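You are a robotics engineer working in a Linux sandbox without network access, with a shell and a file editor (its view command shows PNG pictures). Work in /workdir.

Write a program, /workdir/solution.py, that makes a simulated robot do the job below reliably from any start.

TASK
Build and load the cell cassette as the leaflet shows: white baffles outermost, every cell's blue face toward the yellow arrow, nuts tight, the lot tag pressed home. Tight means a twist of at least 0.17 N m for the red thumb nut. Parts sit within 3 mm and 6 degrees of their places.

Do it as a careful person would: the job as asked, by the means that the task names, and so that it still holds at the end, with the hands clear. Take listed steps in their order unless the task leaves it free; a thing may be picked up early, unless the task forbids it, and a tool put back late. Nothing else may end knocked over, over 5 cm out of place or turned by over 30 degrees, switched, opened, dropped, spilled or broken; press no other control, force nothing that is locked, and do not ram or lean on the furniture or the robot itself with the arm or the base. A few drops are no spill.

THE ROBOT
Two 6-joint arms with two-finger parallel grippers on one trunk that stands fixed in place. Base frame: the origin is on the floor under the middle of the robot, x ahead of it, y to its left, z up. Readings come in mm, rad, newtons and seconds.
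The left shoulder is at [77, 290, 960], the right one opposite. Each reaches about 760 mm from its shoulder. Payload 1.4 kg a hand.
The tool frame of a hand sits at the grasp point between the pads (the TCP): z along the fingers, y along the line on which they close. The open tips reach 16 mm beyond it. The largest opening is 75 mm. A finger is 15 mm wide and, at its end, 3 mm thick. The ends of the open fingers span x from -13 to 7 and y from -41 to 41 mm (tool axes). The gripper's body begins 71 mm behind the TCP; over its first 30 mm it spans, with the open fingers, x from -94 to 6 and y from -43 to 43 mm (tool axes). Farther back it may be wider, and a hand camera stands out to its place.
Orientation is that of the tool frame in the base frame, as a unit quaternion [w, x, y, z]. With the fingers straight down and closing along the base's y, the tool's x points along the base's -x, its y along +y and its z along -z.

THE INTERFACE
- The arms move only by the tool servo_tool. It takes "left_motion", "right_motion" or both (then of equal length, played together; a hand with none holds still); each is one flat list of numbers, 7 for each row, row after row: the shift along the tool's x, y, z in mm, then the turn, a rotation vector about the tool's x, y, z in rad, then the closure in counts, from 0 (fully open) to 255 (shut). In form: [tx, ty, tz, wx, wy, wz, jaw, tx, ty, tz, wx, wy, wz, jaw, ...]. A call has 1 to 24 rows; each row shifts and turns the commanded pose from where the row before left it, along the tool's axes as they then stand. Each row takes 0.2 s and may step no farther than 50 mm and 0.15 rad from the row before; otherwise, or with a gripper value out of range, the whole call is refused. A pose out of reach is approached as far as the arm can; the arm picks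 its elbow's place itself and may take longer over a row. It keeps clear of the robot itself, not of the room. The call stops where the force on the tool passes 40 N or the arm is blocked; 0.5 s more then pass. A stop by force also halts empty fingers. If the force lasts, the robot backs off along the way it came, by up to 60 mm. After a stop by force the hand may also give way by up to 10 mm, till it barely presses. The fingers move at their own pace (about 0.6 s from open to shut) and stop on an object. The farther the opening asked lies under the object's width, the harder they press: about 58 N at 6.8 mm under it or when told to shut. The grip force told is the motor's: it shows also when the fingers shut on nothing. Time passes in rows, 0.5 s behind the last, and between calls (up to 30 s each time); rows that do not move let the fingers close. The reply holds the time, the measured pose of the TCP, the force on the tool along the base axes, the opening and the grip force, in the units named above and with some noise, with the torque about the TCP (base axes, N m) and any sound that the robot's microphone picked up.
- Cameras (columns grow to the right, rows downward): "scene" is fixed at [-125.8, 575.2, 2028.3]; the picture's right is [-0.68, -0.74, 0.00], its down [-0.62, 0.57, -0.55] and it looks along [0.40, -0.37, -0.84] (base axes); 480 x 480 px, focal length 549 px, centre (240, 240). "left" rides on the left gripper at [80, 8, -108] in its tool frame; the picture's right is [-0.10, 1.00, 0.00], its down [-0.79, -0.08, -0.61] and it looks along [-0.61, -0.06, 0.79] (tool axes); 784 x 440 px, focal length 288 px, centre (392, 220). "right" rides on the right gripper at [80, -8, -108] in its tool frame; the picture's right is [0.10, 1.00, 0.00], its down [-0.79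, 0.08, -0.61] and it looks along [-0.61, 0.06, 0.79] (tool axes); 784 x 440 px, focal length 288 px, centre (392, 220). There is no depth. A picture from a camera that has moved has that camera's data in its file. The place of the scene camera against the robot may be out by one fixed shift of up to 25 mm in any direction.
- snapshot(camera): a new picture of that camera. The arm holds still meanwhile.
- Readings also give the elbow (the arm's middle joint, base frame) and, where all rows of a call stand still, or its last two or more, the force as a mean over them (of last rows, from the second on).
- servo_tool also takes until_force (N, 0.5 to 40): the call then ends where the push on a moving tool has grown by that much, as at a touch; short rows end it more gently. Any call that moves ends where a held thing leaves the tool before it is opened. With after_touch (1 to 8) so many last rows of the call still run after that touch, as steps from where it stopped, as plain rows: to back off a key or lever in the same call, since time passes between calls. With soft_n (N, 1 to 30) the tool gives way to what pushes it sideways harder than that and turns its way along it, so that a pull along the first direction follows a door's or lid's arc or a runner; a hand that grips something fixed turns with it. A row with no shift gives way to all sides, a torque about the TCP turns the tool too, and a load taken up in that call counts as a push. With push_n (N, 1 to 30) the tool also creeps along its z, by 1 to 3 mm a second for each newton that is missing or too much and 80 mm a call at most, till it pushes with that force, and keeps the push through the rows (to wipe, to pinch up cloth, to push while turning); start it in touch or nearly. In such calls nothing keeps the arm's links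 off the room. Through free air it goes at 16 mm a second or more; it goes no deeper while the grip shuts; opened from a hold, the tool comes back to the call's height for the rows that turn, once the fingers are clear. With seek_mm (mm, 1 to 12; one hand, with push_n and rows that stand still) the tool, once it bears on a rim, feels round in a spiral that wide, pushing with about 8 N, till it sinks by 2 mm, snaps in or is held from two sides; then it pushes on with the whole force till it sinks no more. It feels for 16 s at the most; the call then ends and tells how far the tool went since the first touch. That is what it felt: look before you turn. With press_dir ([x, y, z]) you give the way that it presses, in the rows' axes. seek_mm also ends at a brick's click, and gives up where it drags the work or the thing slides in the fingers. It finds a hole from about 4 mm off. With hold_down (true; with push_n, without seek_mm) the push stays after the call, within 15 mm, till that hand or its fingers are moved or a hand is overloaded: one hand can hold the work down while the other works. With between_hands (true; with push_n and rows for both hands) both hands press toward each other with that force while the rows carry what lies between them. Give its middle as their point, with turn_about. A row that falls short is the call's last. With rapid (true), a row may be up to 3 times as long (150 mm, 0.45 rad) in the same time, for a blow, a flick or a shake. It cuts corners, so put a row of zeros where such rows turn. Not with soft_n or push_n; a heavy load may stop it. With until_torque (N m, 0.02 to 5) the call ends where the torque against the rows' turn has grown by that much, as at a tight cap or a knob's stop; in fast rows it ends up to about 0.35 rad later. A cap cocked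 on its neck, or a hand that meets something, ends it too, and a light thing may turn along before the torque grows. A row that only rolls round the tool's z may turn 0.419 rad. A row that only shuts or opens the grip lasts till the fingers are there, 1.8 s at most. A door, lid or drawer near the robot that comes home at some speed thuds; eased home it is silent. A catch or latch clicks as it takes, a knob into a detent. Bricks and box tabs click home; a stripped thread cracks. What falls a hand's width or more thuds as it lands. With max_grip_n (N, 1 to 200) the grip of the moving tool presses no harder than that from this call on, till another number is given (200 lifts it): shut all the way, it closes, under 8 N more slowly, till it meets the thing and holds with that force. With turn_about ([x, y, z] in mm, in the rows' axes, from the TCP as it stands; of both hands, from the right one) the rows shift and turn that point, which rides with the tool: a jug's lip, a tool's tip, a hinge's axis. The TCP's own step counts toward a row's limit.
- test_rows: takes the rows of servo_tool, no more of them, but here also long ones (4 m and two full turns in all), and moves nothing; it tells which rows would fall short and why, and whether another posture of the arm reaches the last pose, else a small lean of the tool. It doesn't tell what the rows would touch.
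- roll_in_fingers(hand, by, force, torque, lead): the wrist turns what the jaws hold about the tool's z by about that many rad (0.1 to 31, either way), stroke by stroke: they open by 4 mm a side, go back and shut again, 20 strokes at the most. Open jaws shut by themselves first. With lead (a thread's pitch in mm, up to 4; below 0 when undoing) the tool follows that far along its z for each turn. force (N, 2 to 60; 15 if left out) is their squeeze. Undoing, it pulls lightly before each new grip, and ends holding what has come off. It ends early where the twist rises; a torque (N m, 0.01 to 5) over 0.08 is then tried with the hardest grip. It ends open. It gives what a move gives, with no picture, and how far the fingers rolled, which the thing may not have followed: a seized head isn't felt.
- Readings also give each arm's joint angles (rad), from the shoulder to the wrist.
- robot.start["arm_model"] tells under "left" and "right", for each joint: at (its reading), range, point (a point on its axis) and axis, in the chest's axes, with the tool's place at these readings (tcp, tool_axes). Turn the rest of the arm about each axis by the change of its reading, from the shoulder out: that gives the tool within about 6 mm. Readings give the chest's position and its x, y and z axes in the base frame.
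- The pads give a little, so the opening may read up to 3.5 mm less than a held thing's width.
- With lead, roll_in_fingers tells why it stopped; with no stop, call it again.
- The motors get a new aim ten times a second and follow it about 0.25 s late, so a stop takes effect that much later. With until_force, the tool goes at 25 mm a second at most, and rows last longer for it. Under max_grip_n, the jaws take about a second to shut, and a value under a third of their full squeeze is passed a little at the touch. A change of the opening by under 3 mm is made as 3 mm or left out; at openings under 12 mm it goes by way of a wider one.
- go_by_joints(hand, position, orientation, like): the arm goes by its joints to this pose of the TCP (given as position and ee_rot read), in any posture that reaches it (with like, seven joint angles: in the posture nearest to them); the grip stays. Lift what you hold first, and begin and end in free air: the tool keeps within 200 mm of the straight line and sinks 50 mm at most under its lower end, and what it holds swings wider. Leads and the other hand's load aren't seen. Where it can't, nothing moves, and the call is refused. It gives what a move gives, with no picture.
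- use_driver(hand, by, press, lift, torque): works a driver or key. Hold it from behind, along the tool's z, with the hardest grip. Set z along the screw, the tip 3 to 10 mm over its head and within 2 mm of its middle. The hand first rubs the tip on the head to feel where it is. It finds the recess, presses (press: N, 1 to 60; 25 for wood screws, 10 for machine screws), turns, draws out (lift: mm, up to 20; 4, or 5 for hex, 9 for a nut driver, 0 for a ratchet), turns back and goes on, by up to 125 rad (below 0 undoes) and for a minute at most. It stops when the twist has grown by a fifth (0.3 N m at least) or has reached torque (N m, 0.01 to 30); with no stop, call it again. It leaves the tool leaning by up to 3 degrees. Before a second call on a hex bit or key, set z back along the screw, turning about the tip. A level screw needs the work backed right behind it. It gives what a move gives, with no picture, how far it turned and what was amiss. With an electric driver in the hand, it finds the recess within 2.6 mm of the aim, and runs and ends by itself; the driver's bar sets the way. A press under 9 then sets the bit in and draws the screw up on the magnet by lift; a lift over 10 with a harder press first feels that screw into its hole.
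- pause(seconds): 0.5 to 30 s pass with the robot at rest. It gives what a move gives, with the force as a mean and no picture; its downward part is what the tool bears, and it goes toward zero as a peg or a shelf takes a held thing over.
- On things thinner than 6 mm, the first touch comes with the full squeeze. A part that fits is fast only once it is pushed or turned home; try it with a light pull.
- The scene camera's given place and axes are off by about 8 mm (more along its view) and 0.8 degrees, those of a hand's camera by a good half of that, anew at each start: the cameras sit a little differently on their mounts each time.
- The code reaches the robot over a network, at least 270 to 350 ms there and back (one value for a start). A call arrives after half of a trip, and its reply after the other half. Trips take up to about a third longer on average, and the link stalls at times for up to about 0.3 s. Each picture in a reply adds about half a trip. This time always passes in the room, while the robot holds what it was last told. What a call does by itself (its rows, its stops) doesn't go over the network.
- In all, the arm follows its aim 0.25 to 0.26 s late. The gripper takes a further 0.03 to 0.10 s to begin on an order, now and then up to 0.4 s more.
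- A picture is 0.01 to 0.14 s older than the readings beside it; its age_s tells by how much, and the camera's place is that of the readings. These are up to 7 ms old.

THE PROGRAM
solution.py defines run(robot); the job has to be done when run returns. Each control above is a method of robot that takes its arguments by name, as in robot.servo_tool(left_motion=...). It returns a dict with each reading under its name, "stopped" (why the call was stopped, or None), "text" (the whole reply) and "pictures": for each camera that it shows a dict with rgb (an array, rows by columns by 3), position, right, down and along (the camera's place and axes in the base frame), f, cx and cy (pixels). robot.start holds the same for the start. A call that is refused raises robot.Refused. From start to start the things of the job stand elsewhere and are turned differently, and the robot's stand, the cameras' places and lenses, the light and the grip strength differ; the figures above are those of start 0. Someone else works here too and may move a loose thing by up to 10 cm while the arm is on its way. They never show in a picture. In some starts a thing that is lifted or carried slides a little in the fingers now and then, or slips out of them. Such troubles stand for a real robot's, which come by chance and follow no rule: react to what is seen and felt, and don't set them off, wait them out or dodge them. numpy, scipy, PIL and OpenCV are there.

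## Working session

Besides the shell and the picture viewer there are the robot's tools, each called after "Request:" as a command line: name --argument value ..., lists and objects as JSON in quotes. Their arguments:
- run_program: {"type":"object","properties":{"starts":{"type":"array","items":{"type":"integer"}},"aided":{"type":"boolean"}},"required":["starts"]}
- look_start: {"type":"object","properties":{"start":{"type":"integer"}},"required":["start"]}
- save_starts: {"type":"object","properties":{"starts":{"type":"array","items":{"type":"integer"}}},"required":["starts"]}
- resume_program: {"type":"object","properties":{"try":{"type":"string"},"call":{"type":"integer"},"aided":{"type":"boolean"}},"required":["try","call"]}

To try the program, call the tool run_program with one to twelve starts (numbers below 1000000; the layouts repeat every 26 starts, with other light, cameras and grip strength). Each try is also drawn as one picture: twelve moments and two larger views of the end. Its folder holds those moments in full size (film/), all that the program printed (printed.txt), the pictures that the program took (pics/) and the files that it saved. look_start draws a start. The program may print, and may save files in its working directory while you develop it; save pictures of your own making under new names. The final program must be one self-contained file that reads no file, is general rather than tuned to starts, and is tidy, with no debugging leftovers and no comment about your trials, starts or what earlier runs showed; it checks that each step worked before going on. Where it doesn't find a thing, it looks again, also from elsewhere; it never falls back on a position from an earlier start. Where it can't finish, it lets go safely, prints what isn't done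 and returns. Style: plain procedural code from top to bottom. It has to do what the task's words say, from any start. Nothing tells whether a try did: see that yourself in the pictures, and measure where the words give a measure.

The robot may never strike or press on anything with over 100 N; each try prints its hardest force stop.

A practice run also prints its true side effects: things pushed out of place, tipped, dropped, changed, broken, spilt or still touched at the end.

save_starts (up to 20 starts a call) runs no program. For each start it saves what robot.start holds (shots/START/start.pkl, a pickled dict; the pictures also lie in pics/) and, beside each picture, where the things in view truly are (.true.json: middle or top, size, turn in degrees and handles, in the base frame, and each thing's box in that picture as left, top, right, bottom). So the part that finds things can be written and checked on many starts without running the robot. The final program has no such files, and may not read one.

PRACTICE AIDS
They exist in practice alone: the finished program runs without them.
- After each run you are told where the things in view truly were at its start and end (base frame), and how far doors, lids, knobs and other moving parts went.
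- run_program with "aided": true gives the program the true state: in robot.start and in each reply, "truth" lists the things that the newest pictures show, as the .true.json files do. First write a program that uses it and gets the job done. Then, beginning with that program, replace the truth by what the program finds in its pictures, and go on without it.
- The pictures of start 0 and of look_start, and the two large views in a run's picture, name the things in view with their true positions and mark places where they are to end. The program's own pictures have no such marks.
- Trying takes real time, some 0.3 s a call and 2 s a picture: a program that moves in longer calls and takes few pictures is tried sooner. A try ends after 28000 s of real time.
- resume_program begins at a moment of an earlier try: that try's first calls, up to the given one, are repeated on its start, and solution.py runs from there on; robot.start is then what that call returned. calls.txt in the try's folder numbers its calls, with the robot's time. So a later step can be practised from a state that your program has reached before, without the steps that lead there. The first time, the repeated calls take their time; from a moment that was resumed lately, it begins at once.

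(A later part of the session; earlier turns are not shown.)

```bash
cd /workdir && cat src/30_belief.py src/40_vision.py
```

```text
# ---------------------------------------------------------------- what is known, and how well

parent, local, shape, place_in_state = {}, {}, {}, {}
arm_error = {hand: np.zeros(15) for hand in HANDS}
joints, seen_from, table_colour, listed_mount, listed_shift = {}, {}, {}, {}, {}
state = {"cov": np.zeros((0, 0))}
ARM_SPREAD = np.r_[np.full(6, 3.5 * DEG), np.full(3, 2 * DEG), spread(40, 0.5)]
ARM_MISFIT = spread(1.0, 0.2)


def joint_error(q, e):
    """By how much the links stand off the joint readings q, through offsets and sag."""
    upper, fore = np.sin(q[..., 1:2]) - 0.5, np.sin(q[..., 1:2] + q[..., 2:3] - FOREARM_BEND) - 0.9
    return e[:6] + upper * (0, e[6], 0, 0, 0, 0) + fore * (0, e[7], e[8], 0, 0, 0)


def trunk_error(e):
    return shift(60, 0, 960) @ twist(e[9:]) @ shift(-60, 0, -960)


def true_tool(hand, q, error=None):
    """Where the TCP truly is at these joint readings."""
    e = arm_error[hand] if error is None else error
    return trunk_error(e) @ forward(hand, q + joint_error(q, e))


def joints_for(hand, tool):
    """The joint readings at which the TCP is truly at this pose, or at each of many."""
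    e = arm_error[hand]
    q = links = backward(hand, inverse(trunk_error(e)) @ tool @ inverse(local[hand]))
    for _ in range(3):
        q = links - joint_error(q, e)
    q[..., 2] -= 5 * np.maximum(0, FOREARM_BEND + 0.08 - links[..., 2])
    return q


def set_joints(hand, q):
    joints[hand] = q
    local[hand + " arm"] = true_tool(hand, q)


def world(name):
    return local[name] if parent[name] is None else world(parent[name]) @ local[name]


def lineage(name):
    return [] if name is None else [name] + lineage(parent[name])


def family(name):
    """The things that are modelled and ride on this one, itself included."""
    return [n for n in shape if name in lineage(n)]


def put(name, holder, pose, sigma=0.0, about=None):
    """Sets a thing's pose in its holder's frame and forgets what was known of it."""
    if name not in place_in_state:
        size, n = (15 if name.endswith(" arm") else 6), len(state["cov"])
        place_in_state[name] = slice(n, n + size)
        state["cov"] = np.pad(state["cov"], (0, size))
    parent[name], local[name] = holder, pose
    state["cov"][place_in_state[name], :] = state["cov"][:, place_in_state[name]] = 0
    loosen(name, sigma, about)


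def loosen(name, sigma, about=None):
    """Adds uncertainty to a thing, along its own axes or those of a frame given in the world."""
    part = place_in_state[name]
    added = np.eye(part.stop - part.start) * np.square(sigma)
    if about is not None:
        a = adjoint(inverse(world(name)) @ about)
        added = a @ added @ a.T
    state["cov"][part, part] += added


def loosen_on_table(name, mm, degrees):
    loosen(name, spread((mm, mm, 0.1), (0.03, 0.03, degrees)), shift(*world(name)[:3, 3]))


def remember():
    return dict(local), dict(arm_error), state["cov"].copy()


def restore(memory):
    local.update(memory[0])
    arm_error.update(memory[1])
    state["cov"] = memory[2].copy()


def nudge(step):
    for name, part in place_in_state.items():
        if name.endswith(" arm"):
            hand = name.split()[0]
            arm_error[hand] = arm_error[hand] + step[part]
            set_joints(hand, joints[hand])
        elif step[part].any():
            local[name] = local[name] @ twist(step[part])


def arm_jacobian(hand):
    back = inverse(local[hand + " arm"])
    columns = []
    for e in np.eye(15) * 1e-5:
        d = back @ true_tool(hand, joints[hand], arm_error[hand] + e)
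        columns.append(np.r_[d[:3, 3], d[2, 1], d[0, 2], d[1, 0]] / 1e-5)
    return np.array(columns).T


def arm_jacobians():
    return {hand + " arm": arm_jacobian(hand) for hand in HANDS}


def sensitivity(name, eye, arms):
    """How each number of the state moves a thing against a camera, as a twist in the thing's frame."""
    a, back = np.zeros((6, len(state["cov"]))), inverse(world(name))
    for sign, leaf in ((1, name), (-1, eye)):
        for node in lineage(leaf):
            block = sign * adjoint(back @ world(node))
            a[:, place_in_state[node]] += block @ arms[node] if node in arms else block
    return a


def tie(name, eye, arms):
    """Lets a thing's place on the table share the doubt about the camera that it was read from."""
    level, part = adjoint(inverse(world(name)) @ shift(*world(name)[:3, 3])), place_in_state[name]
    f = np.eye(len(state["cov"]))
    f[part] -= level @ np.diag([1, 1, 0, 0, 0, 1]) @ np.linalg.inv(level) @ sensitivity(name, eye, arms)
    state["cov"] = f @ state["cov"] @ f.T


def set_opening(hand, width):
    for k, name in ((1, " finger a"), (-1, " finger b")):
        local[hand + name] = shift(y=k * SIDE[hand] * width / 2)


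def kind(name):
    return name.rstrip(" 0123456789")


def add(name, holder, pose, sigma=0.0, body=None):
    shape[name] = body or MODELS[kind(name)]
    put(name, holder, pose, sigma)


def hand_over(name, holder, sigma):
    """Lets a thing ride on another holder, or on none, from where it is now."""
    put(name, holder, world(name) if holder is None else inverse(world(holder)) @ world(name), sigma)


def usual_joints(hand):
    return backward(hand, tool_at(400, 220 * SIDE[hand], 860))


def doubt_arm(hand, share):
    """An arm's errors may turn the tool by degrees, but they shift the TCP only a little."""
    put(hand + " arm", None, np.eye(4), share * ARM_SPREAD)
    set_joints(hand, usual_joints(hand))
    part = place_in_state[hand + " arm"]
    cov, slope = state["cov"][part, part], arm_jacobian(hand)[:3]
    cov -= cov @ slope.T @ np.linalg.solve(slope @ cov @ slope.T + (7 * share) ** 2 * np.eye(3), slope @ cov)


def recentre():
    """Shifts and turns all that is known so that both TCPs are about where the robot reads them."""
    believed = np.array([true_tool(hand, usual_joints(hand))[:3, 3] for hand in HANDS])
    dx, dy, _ = believed[0] - believed[1]
    move = shift(400) @ turn(Z, math.atan2(dx, dy)) @ shift(*-believed.mean(0)[:2])
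    for hand in HANDS:
        e = arm_error[hand]
        arm_error[hand] = np.r_[e[:9], untwist(shift(-60, 0, -960) @ move @ trunk_error(e) @ shift(60, 0, 960))]
        doubt_arm(hand, 0.4)
    for name in shape:
        if parent[name] is None:
            put(name, None, move @ local[name])
            loosen_on_table(name, 8, 2)


def add_hand(hand):
    s = SIDE[hand]
    doubt_arm(hand, 1.0)
    put(hand, hand + " arm", np.eye(4))
    put(hand + " eye", hand, listed_mount[hand], spread((5, 5, 7), 0.6))
    add(hand + " finger a", hand, np.eye(4), body=finger_model(s))
    add(hand + " finger b", hand, np.eye(4), body=finger_model(-s))
    add(hand + " carriage", hand + " finger a", np.eye(4), body=model([(box(-50, 10, -37 * s, 23 * s, -77, -62), None)]))
    add(hand + " body", hand, np.eye(4), body=model([(box(-94, 9, -43, 43, -240, -73), None),
                                                     (box(9, 85, 2 * s, 14 * s, -128, -114), None)], step=5))
    add(hand + " camera", hand + " eye", np.eye(4), body=model([(slab(12, 12, -26, -2), None)]))


# ---------------------------------------------------------------- pictures

def camera_pose(hand, picture):
    u, _, v = np.linalg.svd(np.array([picture["right"], picture["down"], picture["along"]]).T)
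    return frame(u @ v, picture["position"] - listed_shift[hand])


def distances(mask):
    return cv2.distanceTransform((~mask).astype(np.uint8), cv2.DIST_L2, 3)


def learn_table_colour(view):
    """The bare table has the commonest of the bright colours in the work area."""
    spots = np.array(list(itertools.product(range(340, 640, 8), range(-480, 480, 8), [TABLE])))
    uv = project(view, carry(inverse(world(view["hand"] + " eye")), spots)).astype(int)
    uv = uv[in_picture(view, uv)]
    pixels = view["image"][uv[:, 1], uv[:, 0]]
    pixels = pixels[pixels[:, 1:].min(1) > 0.6 * np.percentile(pixels[:, 1:].min(1), 95)]
    table_colour[view["hand"]] = np.median(pixels[pixels[:, 2] >= pixels[:, 0]], 0)


def colour_masks(view):
    """Sorts the pixels by their colour against that of the table, in the order of COLOURS."""
    c = np.log((view["image"] + 8) / (table_colour[view["hand"]] + 8))
    light, warm, green = c.mean(2), c[..., 0] - c[..., 2], c[..., 1] - (c[..., 0] + c[..., 2]) / 2
    bare = (abs(warm) < 0.12) & (abs(green) < 0.07) & (light > -0.6)
    nearby = [cv2.blur(cv2.blur(layer.astype(np.float32), (81, 81)), (81, 81)) for layer in (light * bare, bare)]
    light = light - nearby[0] / (nearby[1] + 0.01)
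    neutral = (warm > 0.1) & (warm < 0.75) & (abs(green) < 0.2)
    return [(light < -0.75) | (neutral & (light < -0.08)), neutral & (light > -0.08), (green > 0.2) & (warm < 0.1),
            (warm > 0.8) & (green < -0.2), (warm > 0.9) & (green > 0.2),
            (light < -0.4) & (warm < 0.05) & (green < -0.05), bare, neutral]


def make_view(hand, picture, width):
    """Takes in a picture: the distance of each pixel to edges of eight directions and to each colour."""
    image = cv2.GaussianBlur(picture["rgb"].astype(np.float32), (0, 0), 0.7)
    view = {"hand": hand, "image": image, "width": width, "f": picture["f"],
            "centre": np.array([picture["cx"], picture["cy"]]) - 0.5,
            "joints": backward(hand, camera_pose(hand, picture) @ inverse(listed_mount[hand]))}
    stand_at(view)
    if hand not in table_colour:
        learn_table_colour(view)
    view["floor"] = 0.35 * float(table_colour[hand].mean())
    scale = (1 / (cv2.blur(image.mean(2), (5, 5)) + view["floor"]))[..., None] / 4
    gx, gy = cv2.Sobel(image, cv2.CV_32F, 1, 0) * scale, cv2.Sobel(image, cv2.CV_32F, 0, 1) * scale
    view["faint"] = max(0.03, 3 * float(np.median(np.sqrt((gx ** 2 + gy ** 2).sum(2)))))
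    edges = cv2.Canny((gx * 4000).astype(np.int16), (gy * 4000).astype(np.int16),
                      2400 * view["faint"], 4000 * view["faint"], L2gradient=True) > 0
    angle = np.arctan2(2 * (gx * gy).sum(2), (gx ** 2 - gy ** 2).sum(2))[edges]
    maps = []
    for k in range(8):
        alike = edges.copy()
        alike[edges] = abs(wrap(angle - k * math.pi / 4)) < 0.75
        maps.append(distances(alike))
    view["maps"] = np.array(maps + [distances(mask) for mask in colour_masks(view)])
    return view


def stand_at(view):
    """Puts the arm where it took the picture. Its unmodelled error fades as the posture changes."""
    hand = view["hand"]
    kept = math.exp(-norm(view["joints"] - seen_from.get(hand, 9)) / 0.6)
    part = place_in_state[hand]
    state["cov"][part, :] *= kept
    state["cov"][:, part] *= kept
    local[hand] = twist(untwist(local[hand]) * kept)
    loosen(hand, ARM_MISFIT * math.sqrt(1.02 - kept ** 2))
    seen_from[hand] = view["joints"]
    set_joints(hand, view["joints"])
    set_opening(hand, view["width"])


def project(view, points):
    return points[..., :2] / np.maximum(points[..., 2:], 5) * view["f"] + view["centre"]


def tangents(points, along):
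    t = along[..., :2] * points[..., 2:] - points[..., :2] * along[..., 2:]
    return t / (norm(t)[..., None] + 1e-9)


def in_picture(view, uv, border=4):
    height, width = view["image"].shape[:2]
    return (uv[..., 0] > border) & (uv[..., 0] < width - border - 1) & (uv[..., 1] > border) \
        & (uv[..., 1] < height - border - 1)


def behind(body, points, eye, margin):
    """Which points a model hides from the eye, all in the model's frame."""
    hidden = np.zeros(len(points), bool)
    with np.errstate(divide="ignore", invalid="ignore"):
        ends = (np.array([body["low"] - 2, body["high"] + 2])[:, None] - points) / (eye - points)
        near = np.flatnonzero(np.maximum(ends.min(0).max(1), 0) < np.minimum(ends.max(0).min(1), 1))
        points = points[near]
        for planes in body["planes"] if len(near) else ():
            rate = planes[:, :3] @ (eye - points).T
            t = (margin - planes[:, 3:] - planes[:, :3] @ points.T) / rate
            hidden[near] |= np.where(rate < 0, t, 0).max(0).clip(0) < np.where(rate >= 0, t, 1).min(0).clip(None, 1)
    return hidden


def unhidden(name, points, eye, blockers):
    """The indices of those points of a thing that none of the blockers hides from the point eye."""
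    k, pose = np.arange(len(points)), world(name)
    for other in blockers:
        if len(k):
            back = inverse(world(other))
            k = k[~behind(shape[other], carry(back @ pose, points[k]), carry(back, eye), -0.05 if other == name else 0.7)]
    return k


def exposed(name, eye, blockers, view=None):
    """The edge samples of a thing that show from the point eye, and the colour probes beside them."""
    m, pose = shape[name], world(name)
    rays = carry(inverse(pose), eye) - m["at"]
    facing = (m["normals"] * rays[:, None]).sum(2) / norm(rays)[:, None]
    k = np.flatnonzero(np.where(m["smooth"], facing.prod(1) < 0, facing.max(1) > 0))
    if view:
        points = carry(inverse(world(view["hand"] + " eye")) @ pose, m["at"][k])
        k = k[(points[:, 2] > 15) & in_picture(view, project(view, points))]
    k = k[unhidden(name, m["at"][k], eye, blockers)]
    painted = (m["paint"][k] >= 0) & (facing[k] > 0.2)
    probes = m["probes"][k][painted]
    shown = unhidden(name, probes, eye, blockers)
    return {"at": m["at"][k], "along": m["along"][k], "probes": probes[shown], "paint": m["paint"][k][painted][shown]}


def visible(view, name):
    return exposed(name, world(view["hand"] + " eye")[:3, 3], shape, view)


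def closeness(view, sample, rots, ats, blur, ignored=None):
    """For many poses in the camera's frame: how near the samples fall to fitting edges and colours."""
    rots = rots.transpose(0, 2, 1).astype(np.float32)
    points = sample["at"].astype(np.float32) @ rots + ats[:, None].astype(np.float32)
    t = tangents(points, sample["along"].astype(np.float32) @ rots)
    direction = np.round(np.arctan2(t[..., 0], -t[..., 1]) * 8 / math.pi).astype(int) % 8
    probes = sample["probes"].astype(np.float32) @ rots + ats[:, None].astype(np.float32)
    scores = []
    for where, layer in ((points, direction), (probes, 8 + sample["paint"])):
        if where.shape[1]:
            uv = project(view, where).round().astype(int)
            usable = in_picture(view, uv, 0)
            u, v = uv[..., 0] * usable, uv[..., 1] * usable
            if ignored is not None:
                usable &= ~ignored[v, u]
            scores.append(np.where(usable, 1 / (1 + (view["maps"][layer, v, u] / blur) ** 2), 0.3).mean(1))
    return np.mean(scores, 0)


def thinned(sample, count):
    edge = rng.permutation(len(sample["at"]))[:count]
    probe = rng.permutation(len(sample["paint"]))[:count // 2]
    return {key: values[edge if key in ("at", "along") else probe] for key, values in sample.items()}


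def gathered(pose, samples):
    """The samples of several things in one frame."""
    parts = []
    for name, s in samples.items():
        m = inverse(pose) @ world(name)
        parts.append((carry(m, s["at"]), s["along"] @ m[:3, :3].T, carry(m, s["probes"]), s["paint"]))
    return dict(zip(("at", "along", "probes", "paint"), map(np.concatenate, zip(*parts))))


def search(view, sample, seen, cov):
    """The twist within the uncertainty cov that lays the samples best onto the picture."""
    values, vectors = np.linalg.eigh(cov)
    root = vectors * np.sqrt(values.clip(0))
    sample = thinned(sample, 240)
    start = project(view, carry(seen, sample["at"]))
    reach = math.sqrt(sum(np.median(norm(project(view, carry(seen @ twist(c), sample["at"])) - start)) ** 2
                          for c in root.T))
    count = int(min(1200, 100 + 50 * reach))
    best, size = np.zeros((1, 6)), 1.2
    while size * reach > 0.7:
        draws = np.r_[best, best[rng.integers(len(best), size=count)] + size * rng.normal(size=(count, 6))]
        steps = draws @ root.T
        score = closeness(view, sample, seen[:3, :3] @ Rotation.from_rotvec(steps[:, 3:]).as_matrix(),
                          carry(seen, steps[:, :3]), max(1.5, 0.3 * size * reach)) - 0.003 * (draws ** 2).sum(1)
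        best = draws[np.argsort(-score)[:count // 16]]
        size *= 0.65
    return root @ best[0]


def edge_offsets(view, uv, t, reach):
    """Looks across each projected edge for the nearest good step in the picture: offset and strength."""
    n = np.c_[-t[:, 1], t[:, 0]]
    s = np.arange(-2 * reach - 1.5, 2 * reach + 1.6, 0.5)
    strip = 0
    for aside in (-1.2, 0, 1.2):
        at = ((uv + aside * t)[:, None] + s[:, None] * n[:, None]).astype(np.float32)
        strip = strip + cv2.remap(view["image"], at, None, cv2.INTER_LINEAR, borderMode=cv2.BORDER_REPLICATE) / 3
    rise = norm(strip[:, 4:] - strip[:, :-4])
    strength = rise[:, 1:-1] / (strip[:, 3:-3].mean(2) + view["floor"]) / view["faint"]
    peak = (rise[:, 1:-1] > rise[:, :-2]) & (rise[:, 1:-1] >= rise[:, 2:]) & (strength > 0.8)
    merit = peak * np.sqrt(strength) * np.exp(-0.5 * (s[3:-3] / reach) ** 2)
    i, j = np.arange(len(uv)), merit.argmax(1)
    a, b, c = rise[i, j], rise[i, j + 1], rise[i, j + 2]
    return s[j + 3] + 0.25 * (a - c) / np.minimum(a - 2 * b + c, -1e-6), strength[i, j] * peak[i, j]


def evidence(view, sample, seen, reach):
    """What the edges say about a thing's pose: information matrix, pull, and how well they agree."""
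    points, along = carry(seen, sample["at"]), sample["along"] @ seen[:3, :3].T
    uv, t = project(view, points), tangents(points, along)
    length = norm(project(view, points + along) - uv)
    offset, strength = edge_offsets(view, uv, t, reach)
    n = np.c_[-t[:, 1], t[:, 0]]
    pull = np.c_[n, -(n * points[:, :2]).sum(1) / points[:, 2]] * view["f"] / points[:, 2:] @ seen[:3, :3]
    jac = np.c_[pull, np.cross(sample["at"], pull)]
    weight = np.minimum(length / 12, 1) * np.minimum(strength / 3, 1) / (1 + (offset / (0.6 * reach)) ** 2) ** 2 / 0.3
    agree = length @ ((strength > 0) & (abs(offset) < 1.1)) / length.sum()
    return jac.T @ (jac * weight[:, None]), jac.T @ (weight * offset), agree, length.sum()


def fit(view, names):
    """Fits things that move together, the first leading, and updates the state.

    Returns for each: the share of its edges that are met, that of its colours, and its edges' length.
    """
    hand = view["hand"]
    eye = hand + " eye"
    result = {name: (0.0, 0.0, 0.0) for name in names}
    sample = gathered(world(names[0]), {name: visible(view, name) for name in names})
    if len(sample["at"]) < 8:
        return result
    cov = state["cov"]
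    a = sensitivity(names[0], eye, arm_jacobians())
    doubt = a @ cov @ a.T + np.diag(spread(0.05, 0.01) ** 2)
    moved = cov @ a.T @ np.linalg.solve(doubt, search(view, sample, inverse(world(eye)) @ world(names[0]), doubt))
    nudge(moved)
    for i, reach in enumerate((3.0, 2.2, 1.6, 1.2, 1.2)):
        if i in (0, 3):
            samples = {name: s for name in names for s in [visible(view, name)] if len(s["at"]) > 3}
            arms = arm_jacobians()
            slopes = {name: sensitivity(name, eye, arms) for name in samples}
        info, pull = np.zeros_like(cov), np.zeros(len(cov))
        for name, s in samples.items():
            seen = inverse(world(eye)) @ world(name)
            h, g, agree, length = evidence(view, s, seen, reach)
            info += slopes[name].T @ h @ slopes[name]
            pull += slopes[name].T @ g
            uv = project(view, carry(seen, s["probes"])).round().astype(int)
            k = in_picture(view, uv, 0)
            coloured = (view["maps"][8 + s["paint"][k], uv[k, 1], uv[k, 0]] < 1.2).mean() if k.sum() > 3 else agree
            result[name] = (agree, coloured, length)
        used = np.flatnonzero(info.any(0))
        info = info[np.ix_(used, used)]
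        gain = cov[:, used] @ np.linalg.inv(np.eye(len(used)) + info @ cov[np.ix_(used, used)])
        step = gain @ (pull[used] + info @ moved[used]) - moved
        nudge(step)
        moved += step
    cov = cov - gain @ info @ cov[used]
    state["cov"] = (cov + cov.T) / 2
    return result
```

```bash
cd /workdir && cat src/45_find.py src/50_motion.py src/55_survey.py
```

```text
# ---------------------------------------------------------------- finding things on the table

LYING = {"tag": shift(z=8.3) @ turn(Y, math.pi / 2) @ shift(z=-6.5)}
PLATES = [f"cell {k}" for k in range(1, 8)] + ["baffle 1", "baffle 2"]
CONTENTS = {"rack": {name: shift(PITCH * (k - 4), 0, 8) for k, name in enumerate(PLATES)},
            "stand": {"end plate 1": shift(-27, 0, 8), "end plate 2": shift(27, 0, 8)}}
THINGS = ["base", "rack", "stand", "comb 1", "comb 2", "bar", "nut 1", "nut 2", "tag", "block"]
IN_SLOT = spread((0.3, 1.5, 0.2), (0.1, 0.7, 0.3))
leaflet = []


def rating(result):
    """The agreement of edges and colours over several things, and the length of their edges in pixels."""
    edges, colours, length = np.array(list(result.values())).T
    return (edges + colours) @ length / (2 * length.sum() + 1e-6), length.sum()


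def confirm(view, names, least=0.6):
    """Fits things and keeps the result only if it is good. Returns None if too little of them shows."""
    memory = remember()
    result = fit(view, names)
    quality, length = rating(result)
    note("  fit", length > 0 and names[0], quality, length, np.array(result[names[0]][:2])) if length > 0 else 0
    if quality < least or length < 25:
        restore(memory)
    return None if length < 25 else quality >= least


def taken_pixels(view, but):
    """The part of the picture that known things and the hands take up."""
    mask = np.zeros(view["image"].shape[:2], np.uint8)
    for name in set(shape) - set(but):
        for solid in shape[name]["solids"]:
            points = carry(inverse(world(view["hand"] + " eye")) @ world(name), solid)
            if points[:, 2].min() > 5:
                cv2.fillConvexPoly(mask, cv2.convexHull(project(view, points).round().astype(np.int32)), 1)
    return cv2.dilate(mask, np.ones((3, 3))) > 0


def table_points(view, uv, height):
    """Where the rays through these pixels meet the level planes at these heights."""
    camera = world(view["hand"] + " eye")
    rays = np.c_[(uv - view["centre"]) / view["f"], np.ones(len(uv))] @ camera[:3, :3].T
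    return camera[:3, 3] + rays * ((height - camera[2, 3]) / np.minimum(rays[:, 2], -1e-3))[:, None]


def likely_places(view, sample, taken):
    """The few places (x, y, yaw) on the table at which the samples best explain the free pixels."""
    back = inverse(world(view["hand"] + " eye"))
    places = []
    for colour in np.unique(sample["paint"]):
        pixels = np.argwhere((view["maps"][8 + colour] == 0) & ~taken)[:, ::-1]
        probes = sample["probes"][sample["paint"] == colour]
        probes = probes[rng.integers(len(probes), size=len(pixels))]
        at = table_points(view, pixels, TABLE + probes[:, 2])
        k = np.flatnonzero((at[:, 0] > 150) & (at[:, 0] < 800) & (abs(at[:, 1]) < 750))
        if len(k) > 5:
            k, yaw = rng.choice(k, 3000), rng.uniform(-math.pi, math.pi, 3000)
            off = (probes[k, 0] + 1j * probes[k, 1]) * np.exp(1j * yaw)
            places.append(np.c_[at[k, 0] - off.real, at[k, 1] - off.imag, yaw])
    if not places:
        return []
    places, sample = np.concatenate(places), thinned(sample, 160)
    radius = norm(sample["at"][:, :2]).max()
    size = max(0.06 * radius, 2.5)
    for count in (40, 24, 12, 8, 5):
        rots = back[:3, :3] @ Rotation.from_rotvec(np.outer(places[:, 2], UP)).as_matrix()
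        ats = carry(back, np.c_[places[:, :2], np.full(len(places), TABLE)])
        score, best = closeness(view, sample, rots, ats, max(1.5, 0.6 * size), taken), []
        while len(best) < count and score.max() > 0:
            best.append(places[score.argmax()])
            apart = norm(places[:, :2] - best[-1][:2]) + radius * abs(wrap(places[:, 2] - best[-1][2]))
            score[apart < 6 + 0.08 * radius] = 0
        places = np.repeat(best, 60, 0)
        places[np.arange(len(places)) % 60 > 0] += rng.normal(size=(59 * len(best), 3)) * (size, size, size / radius)
        size *= 0.65
    return best + [place + (0, 0, math.pi) for place in best[:2]]


def stands_free(view, name):
    """The share of bare table among the free pixels just round a thing."""
    outline = taken_pixels(view, set(shape) - set(family(name))).astype(np.uint8)
    ring = (cv2.dilate(outline, np.ones((9, 9))) > cv2.dilate(outline, np.ones((5, 5)))) & ~taken_pixels(view, ())
    return (view["maps"][8 + COLOURS.index("table")][ring] < 1.2).mean() if ring.any() else 0.0


def find(view, name):
    """Searches the whole picture for a thing on the table, together with what it holds."""
    known, memory, holder = name in shape, remember(), parent.get(name)
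    if not known:
        add(name, None, np.eye(4))
        for part, pose in CONTENTS.get(name, {}).items():
            add(part, name, pose, IN_SLOT)
    names = with_contents(name)
    rest = LYING.get(kind(name), np.eye(4))
    put(name, None, rest)
    sample = gathered(np.eye(4), {n: exposed(n, (0, 0, 1e6), names) for n in names})
    whole = norm(sample["along"]).sum()
    fresh, best, arms = remember(), (0.0, None), arm_jacobians()
    for x, y, yaw in likely_places(view, sample, taken_pixels(view, names)):
        restore(fresh)
        put(name, None, on_table(x, y, yaw) @ rest)
        tie(name, view["hand"] + " eye", arms)
        loosen_on_table(name, 4, 250 / norm(sample["at"][:, :2]).max())
        quality, length = rating(fit(view, names))
        share = length / whole * norm(world(name)[:3, 3] - world(view["hand"] + " eye")[:3, 3]) / view["f"]
        free = stands_free(view, name)
        note("find", name, x, y, yaw / DEG, quality, share, free)
        if quality > 0.8 and share > 0.45 and free > 0.65 and quality + 0.3 * free > best[0]:
            best = quality + 0.3 * free, remember()
    if best[1]:
        restore(best[1])
    elif known:
        parent[name] = holder
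        restore(memory)
    else:
        restore(fresh)
        for n in names:
            del shape[n]
    return bool(best[1])


def with_contents(name):
    return [name] + [n for n in family(name) if n != name]


def take_in(view):
    """Sets the camera by the known things in its picture, the clearest first. Returns what was confirmed."""
    roots = [name for name in shape if parent[name] is None]
    eye = world(view["hand"] + " eye")[:3, 3]
    roots.sort(key=lambda name: -len(visible(view, name)["at"]) / norm(world(name)[:3, 3] - eye))
    for _ in range(3):
        confirmed = {name: confirm(view, with_contents(name), 0.75) for name in roots}
        if any(confirmed.values()) or False not in confirmed.values():
            break
        loosen(view["hand"], spread(10, 2))
    return confirmed


def mark_leaflet(view):
    """Notes where something white that is no part stands on the table, as the leaflet does."""
    white = (view["maps"][8 + COLOURS.index("white")] == 0) & ~taken_pixels(view, ())
    white = cv2.morphologyEx(white.astype(np.uint8), cv2.MORPH_OPEN, np.ones((5, 5))) > 0
    feet = table_points(view, np.argwhere(white & (view["maps"][8 + COLOURS.index("table")] < 4))[:, ::-1], TABLE)
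    leaflet.extend(feet[(feet[:, 0] > 560) & (feet[:, 0] < 860) & (abs(feet[:, 1]) < 450), :2])


def count_blue(view):
    """For both faces of the plate in each slot of the rack: how many spots look blue, and how many show."""
    tally, camera = np.zeros((9, 2, 2)), world(view["hand"] + " eye")
    eye = carry(inverse(world("rack")), camera[:3, 3])
    for slot, (face, k) in itertools.product(range(9), enumerate((-1, 1))):
        spots = np.array(list(itertools.product([PITCH * (slot - 4) + 4.5 * k], range(-54, 55, 9), range(30, 67, 4))))
        if (eye - spots[0])[0] * k > 0.2 * norm(eye - spots[0]):
            spots = spots[unhidden("rack", spots, camera[:3, 3], shape)]
            uv = project(view, carry(inverse(camera) @ world("rack"), spots)).round().astype(int)
            u, v = uv[in_picture(view, uv)].T
            tally[slot, face] = (view["maps"][8 + COLOURS.index("blue"), v, u] < 1.2).sum(), len(u)
    return tally


def sort_plates(tally):
    """The seven plates with a blue face are the cells. Returns whether the colours were clear."""
    blue = tally[..., 0] / (tally[..., 1] + 5)
    order = np.argsort(-blue.max(1))
    note("blue", blue.T.ravel())
    for name, slot in zip(PLATES, order):
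        put(name, "rack", shift(PITCH * (slot - 4), 0, 8) @ turn(Z, math.pi * blue[slot].argmax()), IN_SLOT)
    return blue[order[6]].max() > 2 * blue[order[7]].max() + 0.1


# ---------------------------------------------------------------- moving the arms

PLAY = np.array([5.5, 13, 6, 6, 8, 6]) / 1000
aim, meant, taut, droop, closure, opening, held = {}, {}, {}, {}, {}, {}, {}


def read_pose(reply, hand):
    w, x, y, z = reply[hand + "_ee_rot"]
    return frame(Rotation.from_quat([x, y, z, w]).as_matrix(), reply[hand + "_position"])


def read(reply):
    state["reply"] = reply
    for hand in HANDS:
        set_joints(hand, backward(hand, read_pose(reply, hand)))
        opening[hand] = reply[hand + "_grip_width"]
        set_opening(hand, opening[hand])


def lose_aim(hand):
    """Takes the commanded pose to be where the hand is, as after a stop."""
    aim[hand], meant[hand] = forward(hand, joints[hand]), joints[hand]
    taut[hand], droop[hand] = np.zeros(6), np.zeros(6)


def stride(a, b):
    """The length of a step between two poses, a turn counting as an arc of 300 mm radius."""
    step = untwist(inverse(a) @ b)
    return max(norm(step[:3]), 300 * norm(step[3:]))


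def between(a, b, count):
    """Poses on the straight way from a to b, ending with b."""
    step = untwist(inverse(a) @ b)
    return [a @ twist(step * (k + 1) / count) for k in range(count)]


def send(robot, poses, **options):
    """Plays commanded poses, as many for each hand. Returns why it was stopped, or None."""
    rows = {hand: [] for hand in poses}
    for goals in zip(*poses.values()):
        count = int(max(stride(aim[hand], goal) for hand, goal in zip(poses, goals)) / 44) + 1
        for hand, goal in zip(poses, goals):
            for pose in between(aim[hand], goal, count):
                rows[hand] += untwist(inverse(aim[hand]) @ pose).tolist() + [closure[hand]]
                aim[hand] = pose
    for first in range(0, max(map(len, rows.values())), 24 * 7):
        read(robot.servo_tool(**{hand + "_motion": rows[hand][first:first + 24 * 7] for hand in rows}, **options))
        if state["reply"]["stopped"]:
            note("stopped", state["reply"]["stopped"])
            for hand in poses:
                lose_aim(hand)
            break
    return state["reply"]["stopped"]


def densified(way, step=0.03):
    pieces = [np.linspace(a, b, int(abs(b - a).max() / step) + 2)[1:] for a, b in zip(way, way[1:])]
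    return np.concatenate([way[:1]] + pieces)


def led(hand, q):
    """The pose to command for these joints: each is led by its friction play, the way it moves."""
    moves = (q - meant[hand]) * taut[hand] > 0
    moves |= abs(q - meant[hand]) > 0.002
    taut[hand], meant[hand] = np.where(moves, np.sign(q - meant[hand]), taut[hand]), np.where(moves, q, meant[hand])
    return forward(hand, meant[hand] + taut[hand] * PLAY + droop[hand])


def follow(robot, paths, pace=26.0, **options):
    """Moves one or both hands along joint paths, easing in and out, at most pace mm a row."""
    ways, lengths, poses = {}, {}, {}
    for hand, path in paths.items():
        ways[hand] = densified(np.array([meant[hand]] + list(path)))
        tools = [forward(hand, q) for q in ways[hand]]
        lengths[hand] = np.cumsum([0] + [stride(a, b) + 1e-9 for a, b in zip(tools, tools[1:])])
    progress = np.cumsum([0.4] + [1] * math.ceil(max(length[-1] for length in lengths.values()) / pace) + [0.4])
    for hand, way in ways.items():
        rows = [np.interp(progress / progress[-1] * lengths[hand][-1], lengths[hand], column) for column in way.T]
        poses[hand] = [led(hand, q) for q in np.transpose(rows)]
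    return send(robot, poses, **options)


def straight(hand, start, end):
    """The joint path that takes the TCP along a straight line between two true poses."""
    return [joints_for(hand, pose) for pose in between(start, end, int(stride(start, end) / 10) + 1)]


def slide(robot, hand, pose, pace=10.0, **options):
    return follow(robot, {hand: straight(hand, true_tool(hand, meant[hand]) @ local[hand], pose)}, pace, **options)


def learn_droop(hand):
    """What the joints miss in free air is made up for in the next move."""
    miss = untwist(inverse(forward(hand, joints[hand])) @ forward(hand, meant[hand]))
    miss[3:] -= miss[3:].clip(-0.002, 0.002) / 2
    change = backward(hand, forward(hand, joints[hand]) @ twist(miss)) - joints[hand]
    droop[hand] = (droop[hand] + change).clip(-0.06, 0.06)


def arrive(robot, hand, pose, within=0.5, tries=4):
    """Comes to a pose from a short run-up above it, so that friction acts on each joint as before.

    This is repeated until the readings say that the TCP is there.
    """
    end = joints_for(hand, pose)
    run_up = end - joints_for(hand, shift(z=8) @ pose)
    run_up = np.where(run_up < 0, -1, 1) * abs(run_up).clip(0.012, 0.04)
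    for _ in range(tries):
        back = [led(hand, q) for q in np.linspace(meant[hand], end - run_up, 3)[1:]]
        if send(robot, {hand: back + [led(hand, end - run_up * k) for k in (1, 0.7, 0.4, 0.15, 0, 0)]}):
            return
        learn_droop(hand)
        miss = untwist(inverse(world(hand)) @ pose)
        note("arrive", hand, miss * (1, 1, 1, 1e3, 1e3, 1e3))
        if norm(miss[:3]) < within and norm(miss[3:]) < within / 150 + 0.003:
            return


def counts(width):
    return float(np.clip(255 * (1 - width / 75), 0, 255))


def set_jaws(robot, hand, width, **options):
    closure[hand] = counts(width)
    send(robot, {hand: [aim[hand]] * 2}, **options)


# ---------------------------------------------------------------- keeping clear

CHEST = np.array([[(-200, -420, 860), (135, 420, 965)], [(-200, -120, 0), (100, 120, 965)]], float)


def obstacles(hand, ignored=()):
    """All that a hand must not run into: for each thing its inverse pose and its boxes."""
    room = [(inverse(world(name)), shape[name]["boxes"]) for name in shape
            if hand not in lineage(name) and name not in ignored]
    feet = np.array(leaflet).reshape(-1, 2)
    for y in range(-450, 450, 30):
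        x = feet[abs(feet[:, 1] - y - 15) < 15, 0]
        if len(x) > 20:
            room.append((turn(Y, -0.2) @ shift(-np.median(x), -y, -TABLE), np.array([[(0, -10, 0), (90, 40, 400)]])))
    return [(back, boxes, boxes.min((0, 1)) - 25, boxes.max((0, 1)) + 25) for back, boxes in room + [(np.eye(4), CHEST)]]


def hand_points(hand, width, parts):
    """Points on these parts of a hand at this opening, in the tool's frame."""
    set_opening(hand, width)
    points = [carry(inverse(world(hand)) @ world(name), shape[name]["skin"]) for name in parts]
    set_opening(hand, opening[hand])
    return np.concatenate(points)


def gap(points, room):
    """The least distance of the points from the table and the obstacles, up to 25 mm."""
    least = min(25.0, points[:, 2].min() - TABLE)
    middle = (points.min(0) + points.max(0)) / 2
    radius = norm(points.max(0) - middle)
    for back, boxes, low, high in room:
        centre = carry(back, middle)
        if norm(centre - centre.clip(low, high)) < radius:
            near = carry(back, points)
            near = near[((near > low) & (near < high)).all(1), None]
            if len(near):
                least = min(least, norm(near - near.clip(boxes[:, 0], boxes[:, 1])).min())
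    return least


def route(hand, end):
    """The shortest of some arched joint paths that keeps clear of the room, else the clearest."""
    start, room = joints[hand], obstacles(hand)
    points = hand_points(hand, opening[hand], family(hand))
    ends = [true_tool(hand, q) for q in (start, end)]
    gaps = [gap(carry(pose, points), room) for pose in ends]
    best = -np.inf, None
    for rise, fold in ((0, 0), (0.08, 0), (0.16, 0), (0.1, 0.4), (0.27, 0), (0.22, 0.4), (0.4, 0.2), (0.3, 0.8)):
        arch = np.array([0, -rise - fold * 0.55, fold, rise - fold * 0.45, 0, 0])
        way = [(q + arch).clip(np.minimum(LOWEST, q), np.maximum(HIGHEST, q)) for q in (start, end)] + [end]
        spare = 0.0
        for q in densified(np.array([start] + way), 0.05):
            pose = true_tool(hand, q)
            needed = min([18.0] + [g - 2 + 0.2 * norm(pose[:3, 3] - e[:3, 3]) for g, e in zip(gaps, ends)])
            spare = min(spare, gap(carry(pose, points), room) - needed)
            if spare <= best[0]:
                break
        if spare > best[0]:
            best = spare, way
        if spare == 0:
            break
    if best[0] < 0:
        note("tight route", hand, best[0])
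    return best[1]


def travel(robot, hand, pose):
    stopped = follow(robot, {hand: route(hand, joints_for(hand, pose))})
    if not stopped:
        learn_droop(hand)
    return stopped


# ---------------------------------------------------------------- looking round

LOOKOUTS = [(270, 90, 980, -10, 5), (450, 180, 980, -5, 25), (300, 340, 990, 0, 5), (400, 480, 980, -10, 20)]


def picture(robot, hand):
    return make_view(hand, robot.snapshot(camera=hand)["pictures"][hand], opening[hand])


def mirrored(hand, x, y, z, azimuth, lean):
    return tool_at(x, y * SIDE[hand], z, azimuth * SIDE[hand] * DEG, lean * DEG)


def park(robot, hand):
    """Takes a hand out to its own side, unless it is there."""
    if world(hand)[1, 3] * SIDE[hand] < 400 or world(hand)[2, 3] < 900:
        travel(robot, hand, mirrored(hand, 330, 460, 970, 0, 5))


def wake(robot):
    """Sets up both arms and finds each camera's mount from the fingers in its first picture."""
    for hand in HANDS:
        tool, first = read_pose(robot.start, hand), robot.start["pictures"][hand]
        listed_shift[hand] = first["position"] - carry(tool, (80, 8 * SIDE[hand], -108))
        listed_mount[hand] = inverse(tool) @ camera_pose(hand, first)
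        add_hand(hand)
    read(robot.start)
    for hand in HANDS:
        lose_aim(hand)
        closure[hand] = 0.0
        fit(make_view(hand, robot.start["pictures"][hand], opening[hand]), [hand + " finger a", hand + " finger b"])


def find_missing(view):
    take_in(view)
    for name in THINGS:
        if name not in shape and (name == "base" or "base" in shape):
            find(view, name)


def review(shots):
    """Fits the pictures once more, now that the errors of the arms are roughly known."""
    recentre()
    leaflet.clear()
    tally = np.zeros((9, 2, 2))
    for shot in shots:
        view = make_view(*shot)
        if any(take_in(view).values()):
            mark_leaflet(view)
            tally += count_blue(view)
        trace(view, "review")
    read(state["reply"])
    return sort_plates(tally)


def survey(robot):
    """Looks over the table with both hands, and again from other places while something is missing."""
    shots = []
    for attempt, hand in itertools.product(range(4), HANDS):
        park(robot, OTHER[hand])
        set_jaws(robot, hand, 0)
        for lookout in LOOKOUTS:
            travel(robot, hand, mirrored(hand, *lookout + rng.uniform(-1, 1, 5) * (30, 70, 15, 25, 8) * (attempt > 0)))
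            shots.append((hand, robot.snapshot(camera=hand)["pictures"][hand], opening[hand]))
            find_missing(make_view(*shots[-1]))
            if len(shots) >= 2 * len(LOOKOUTS) and all(name in shape for name in THINGS) and review(shots):
                return
    raise RuntimeError("not found: " + (", ".join(name for name in THINGS if name not in shape) or "seven blue faces"))
```

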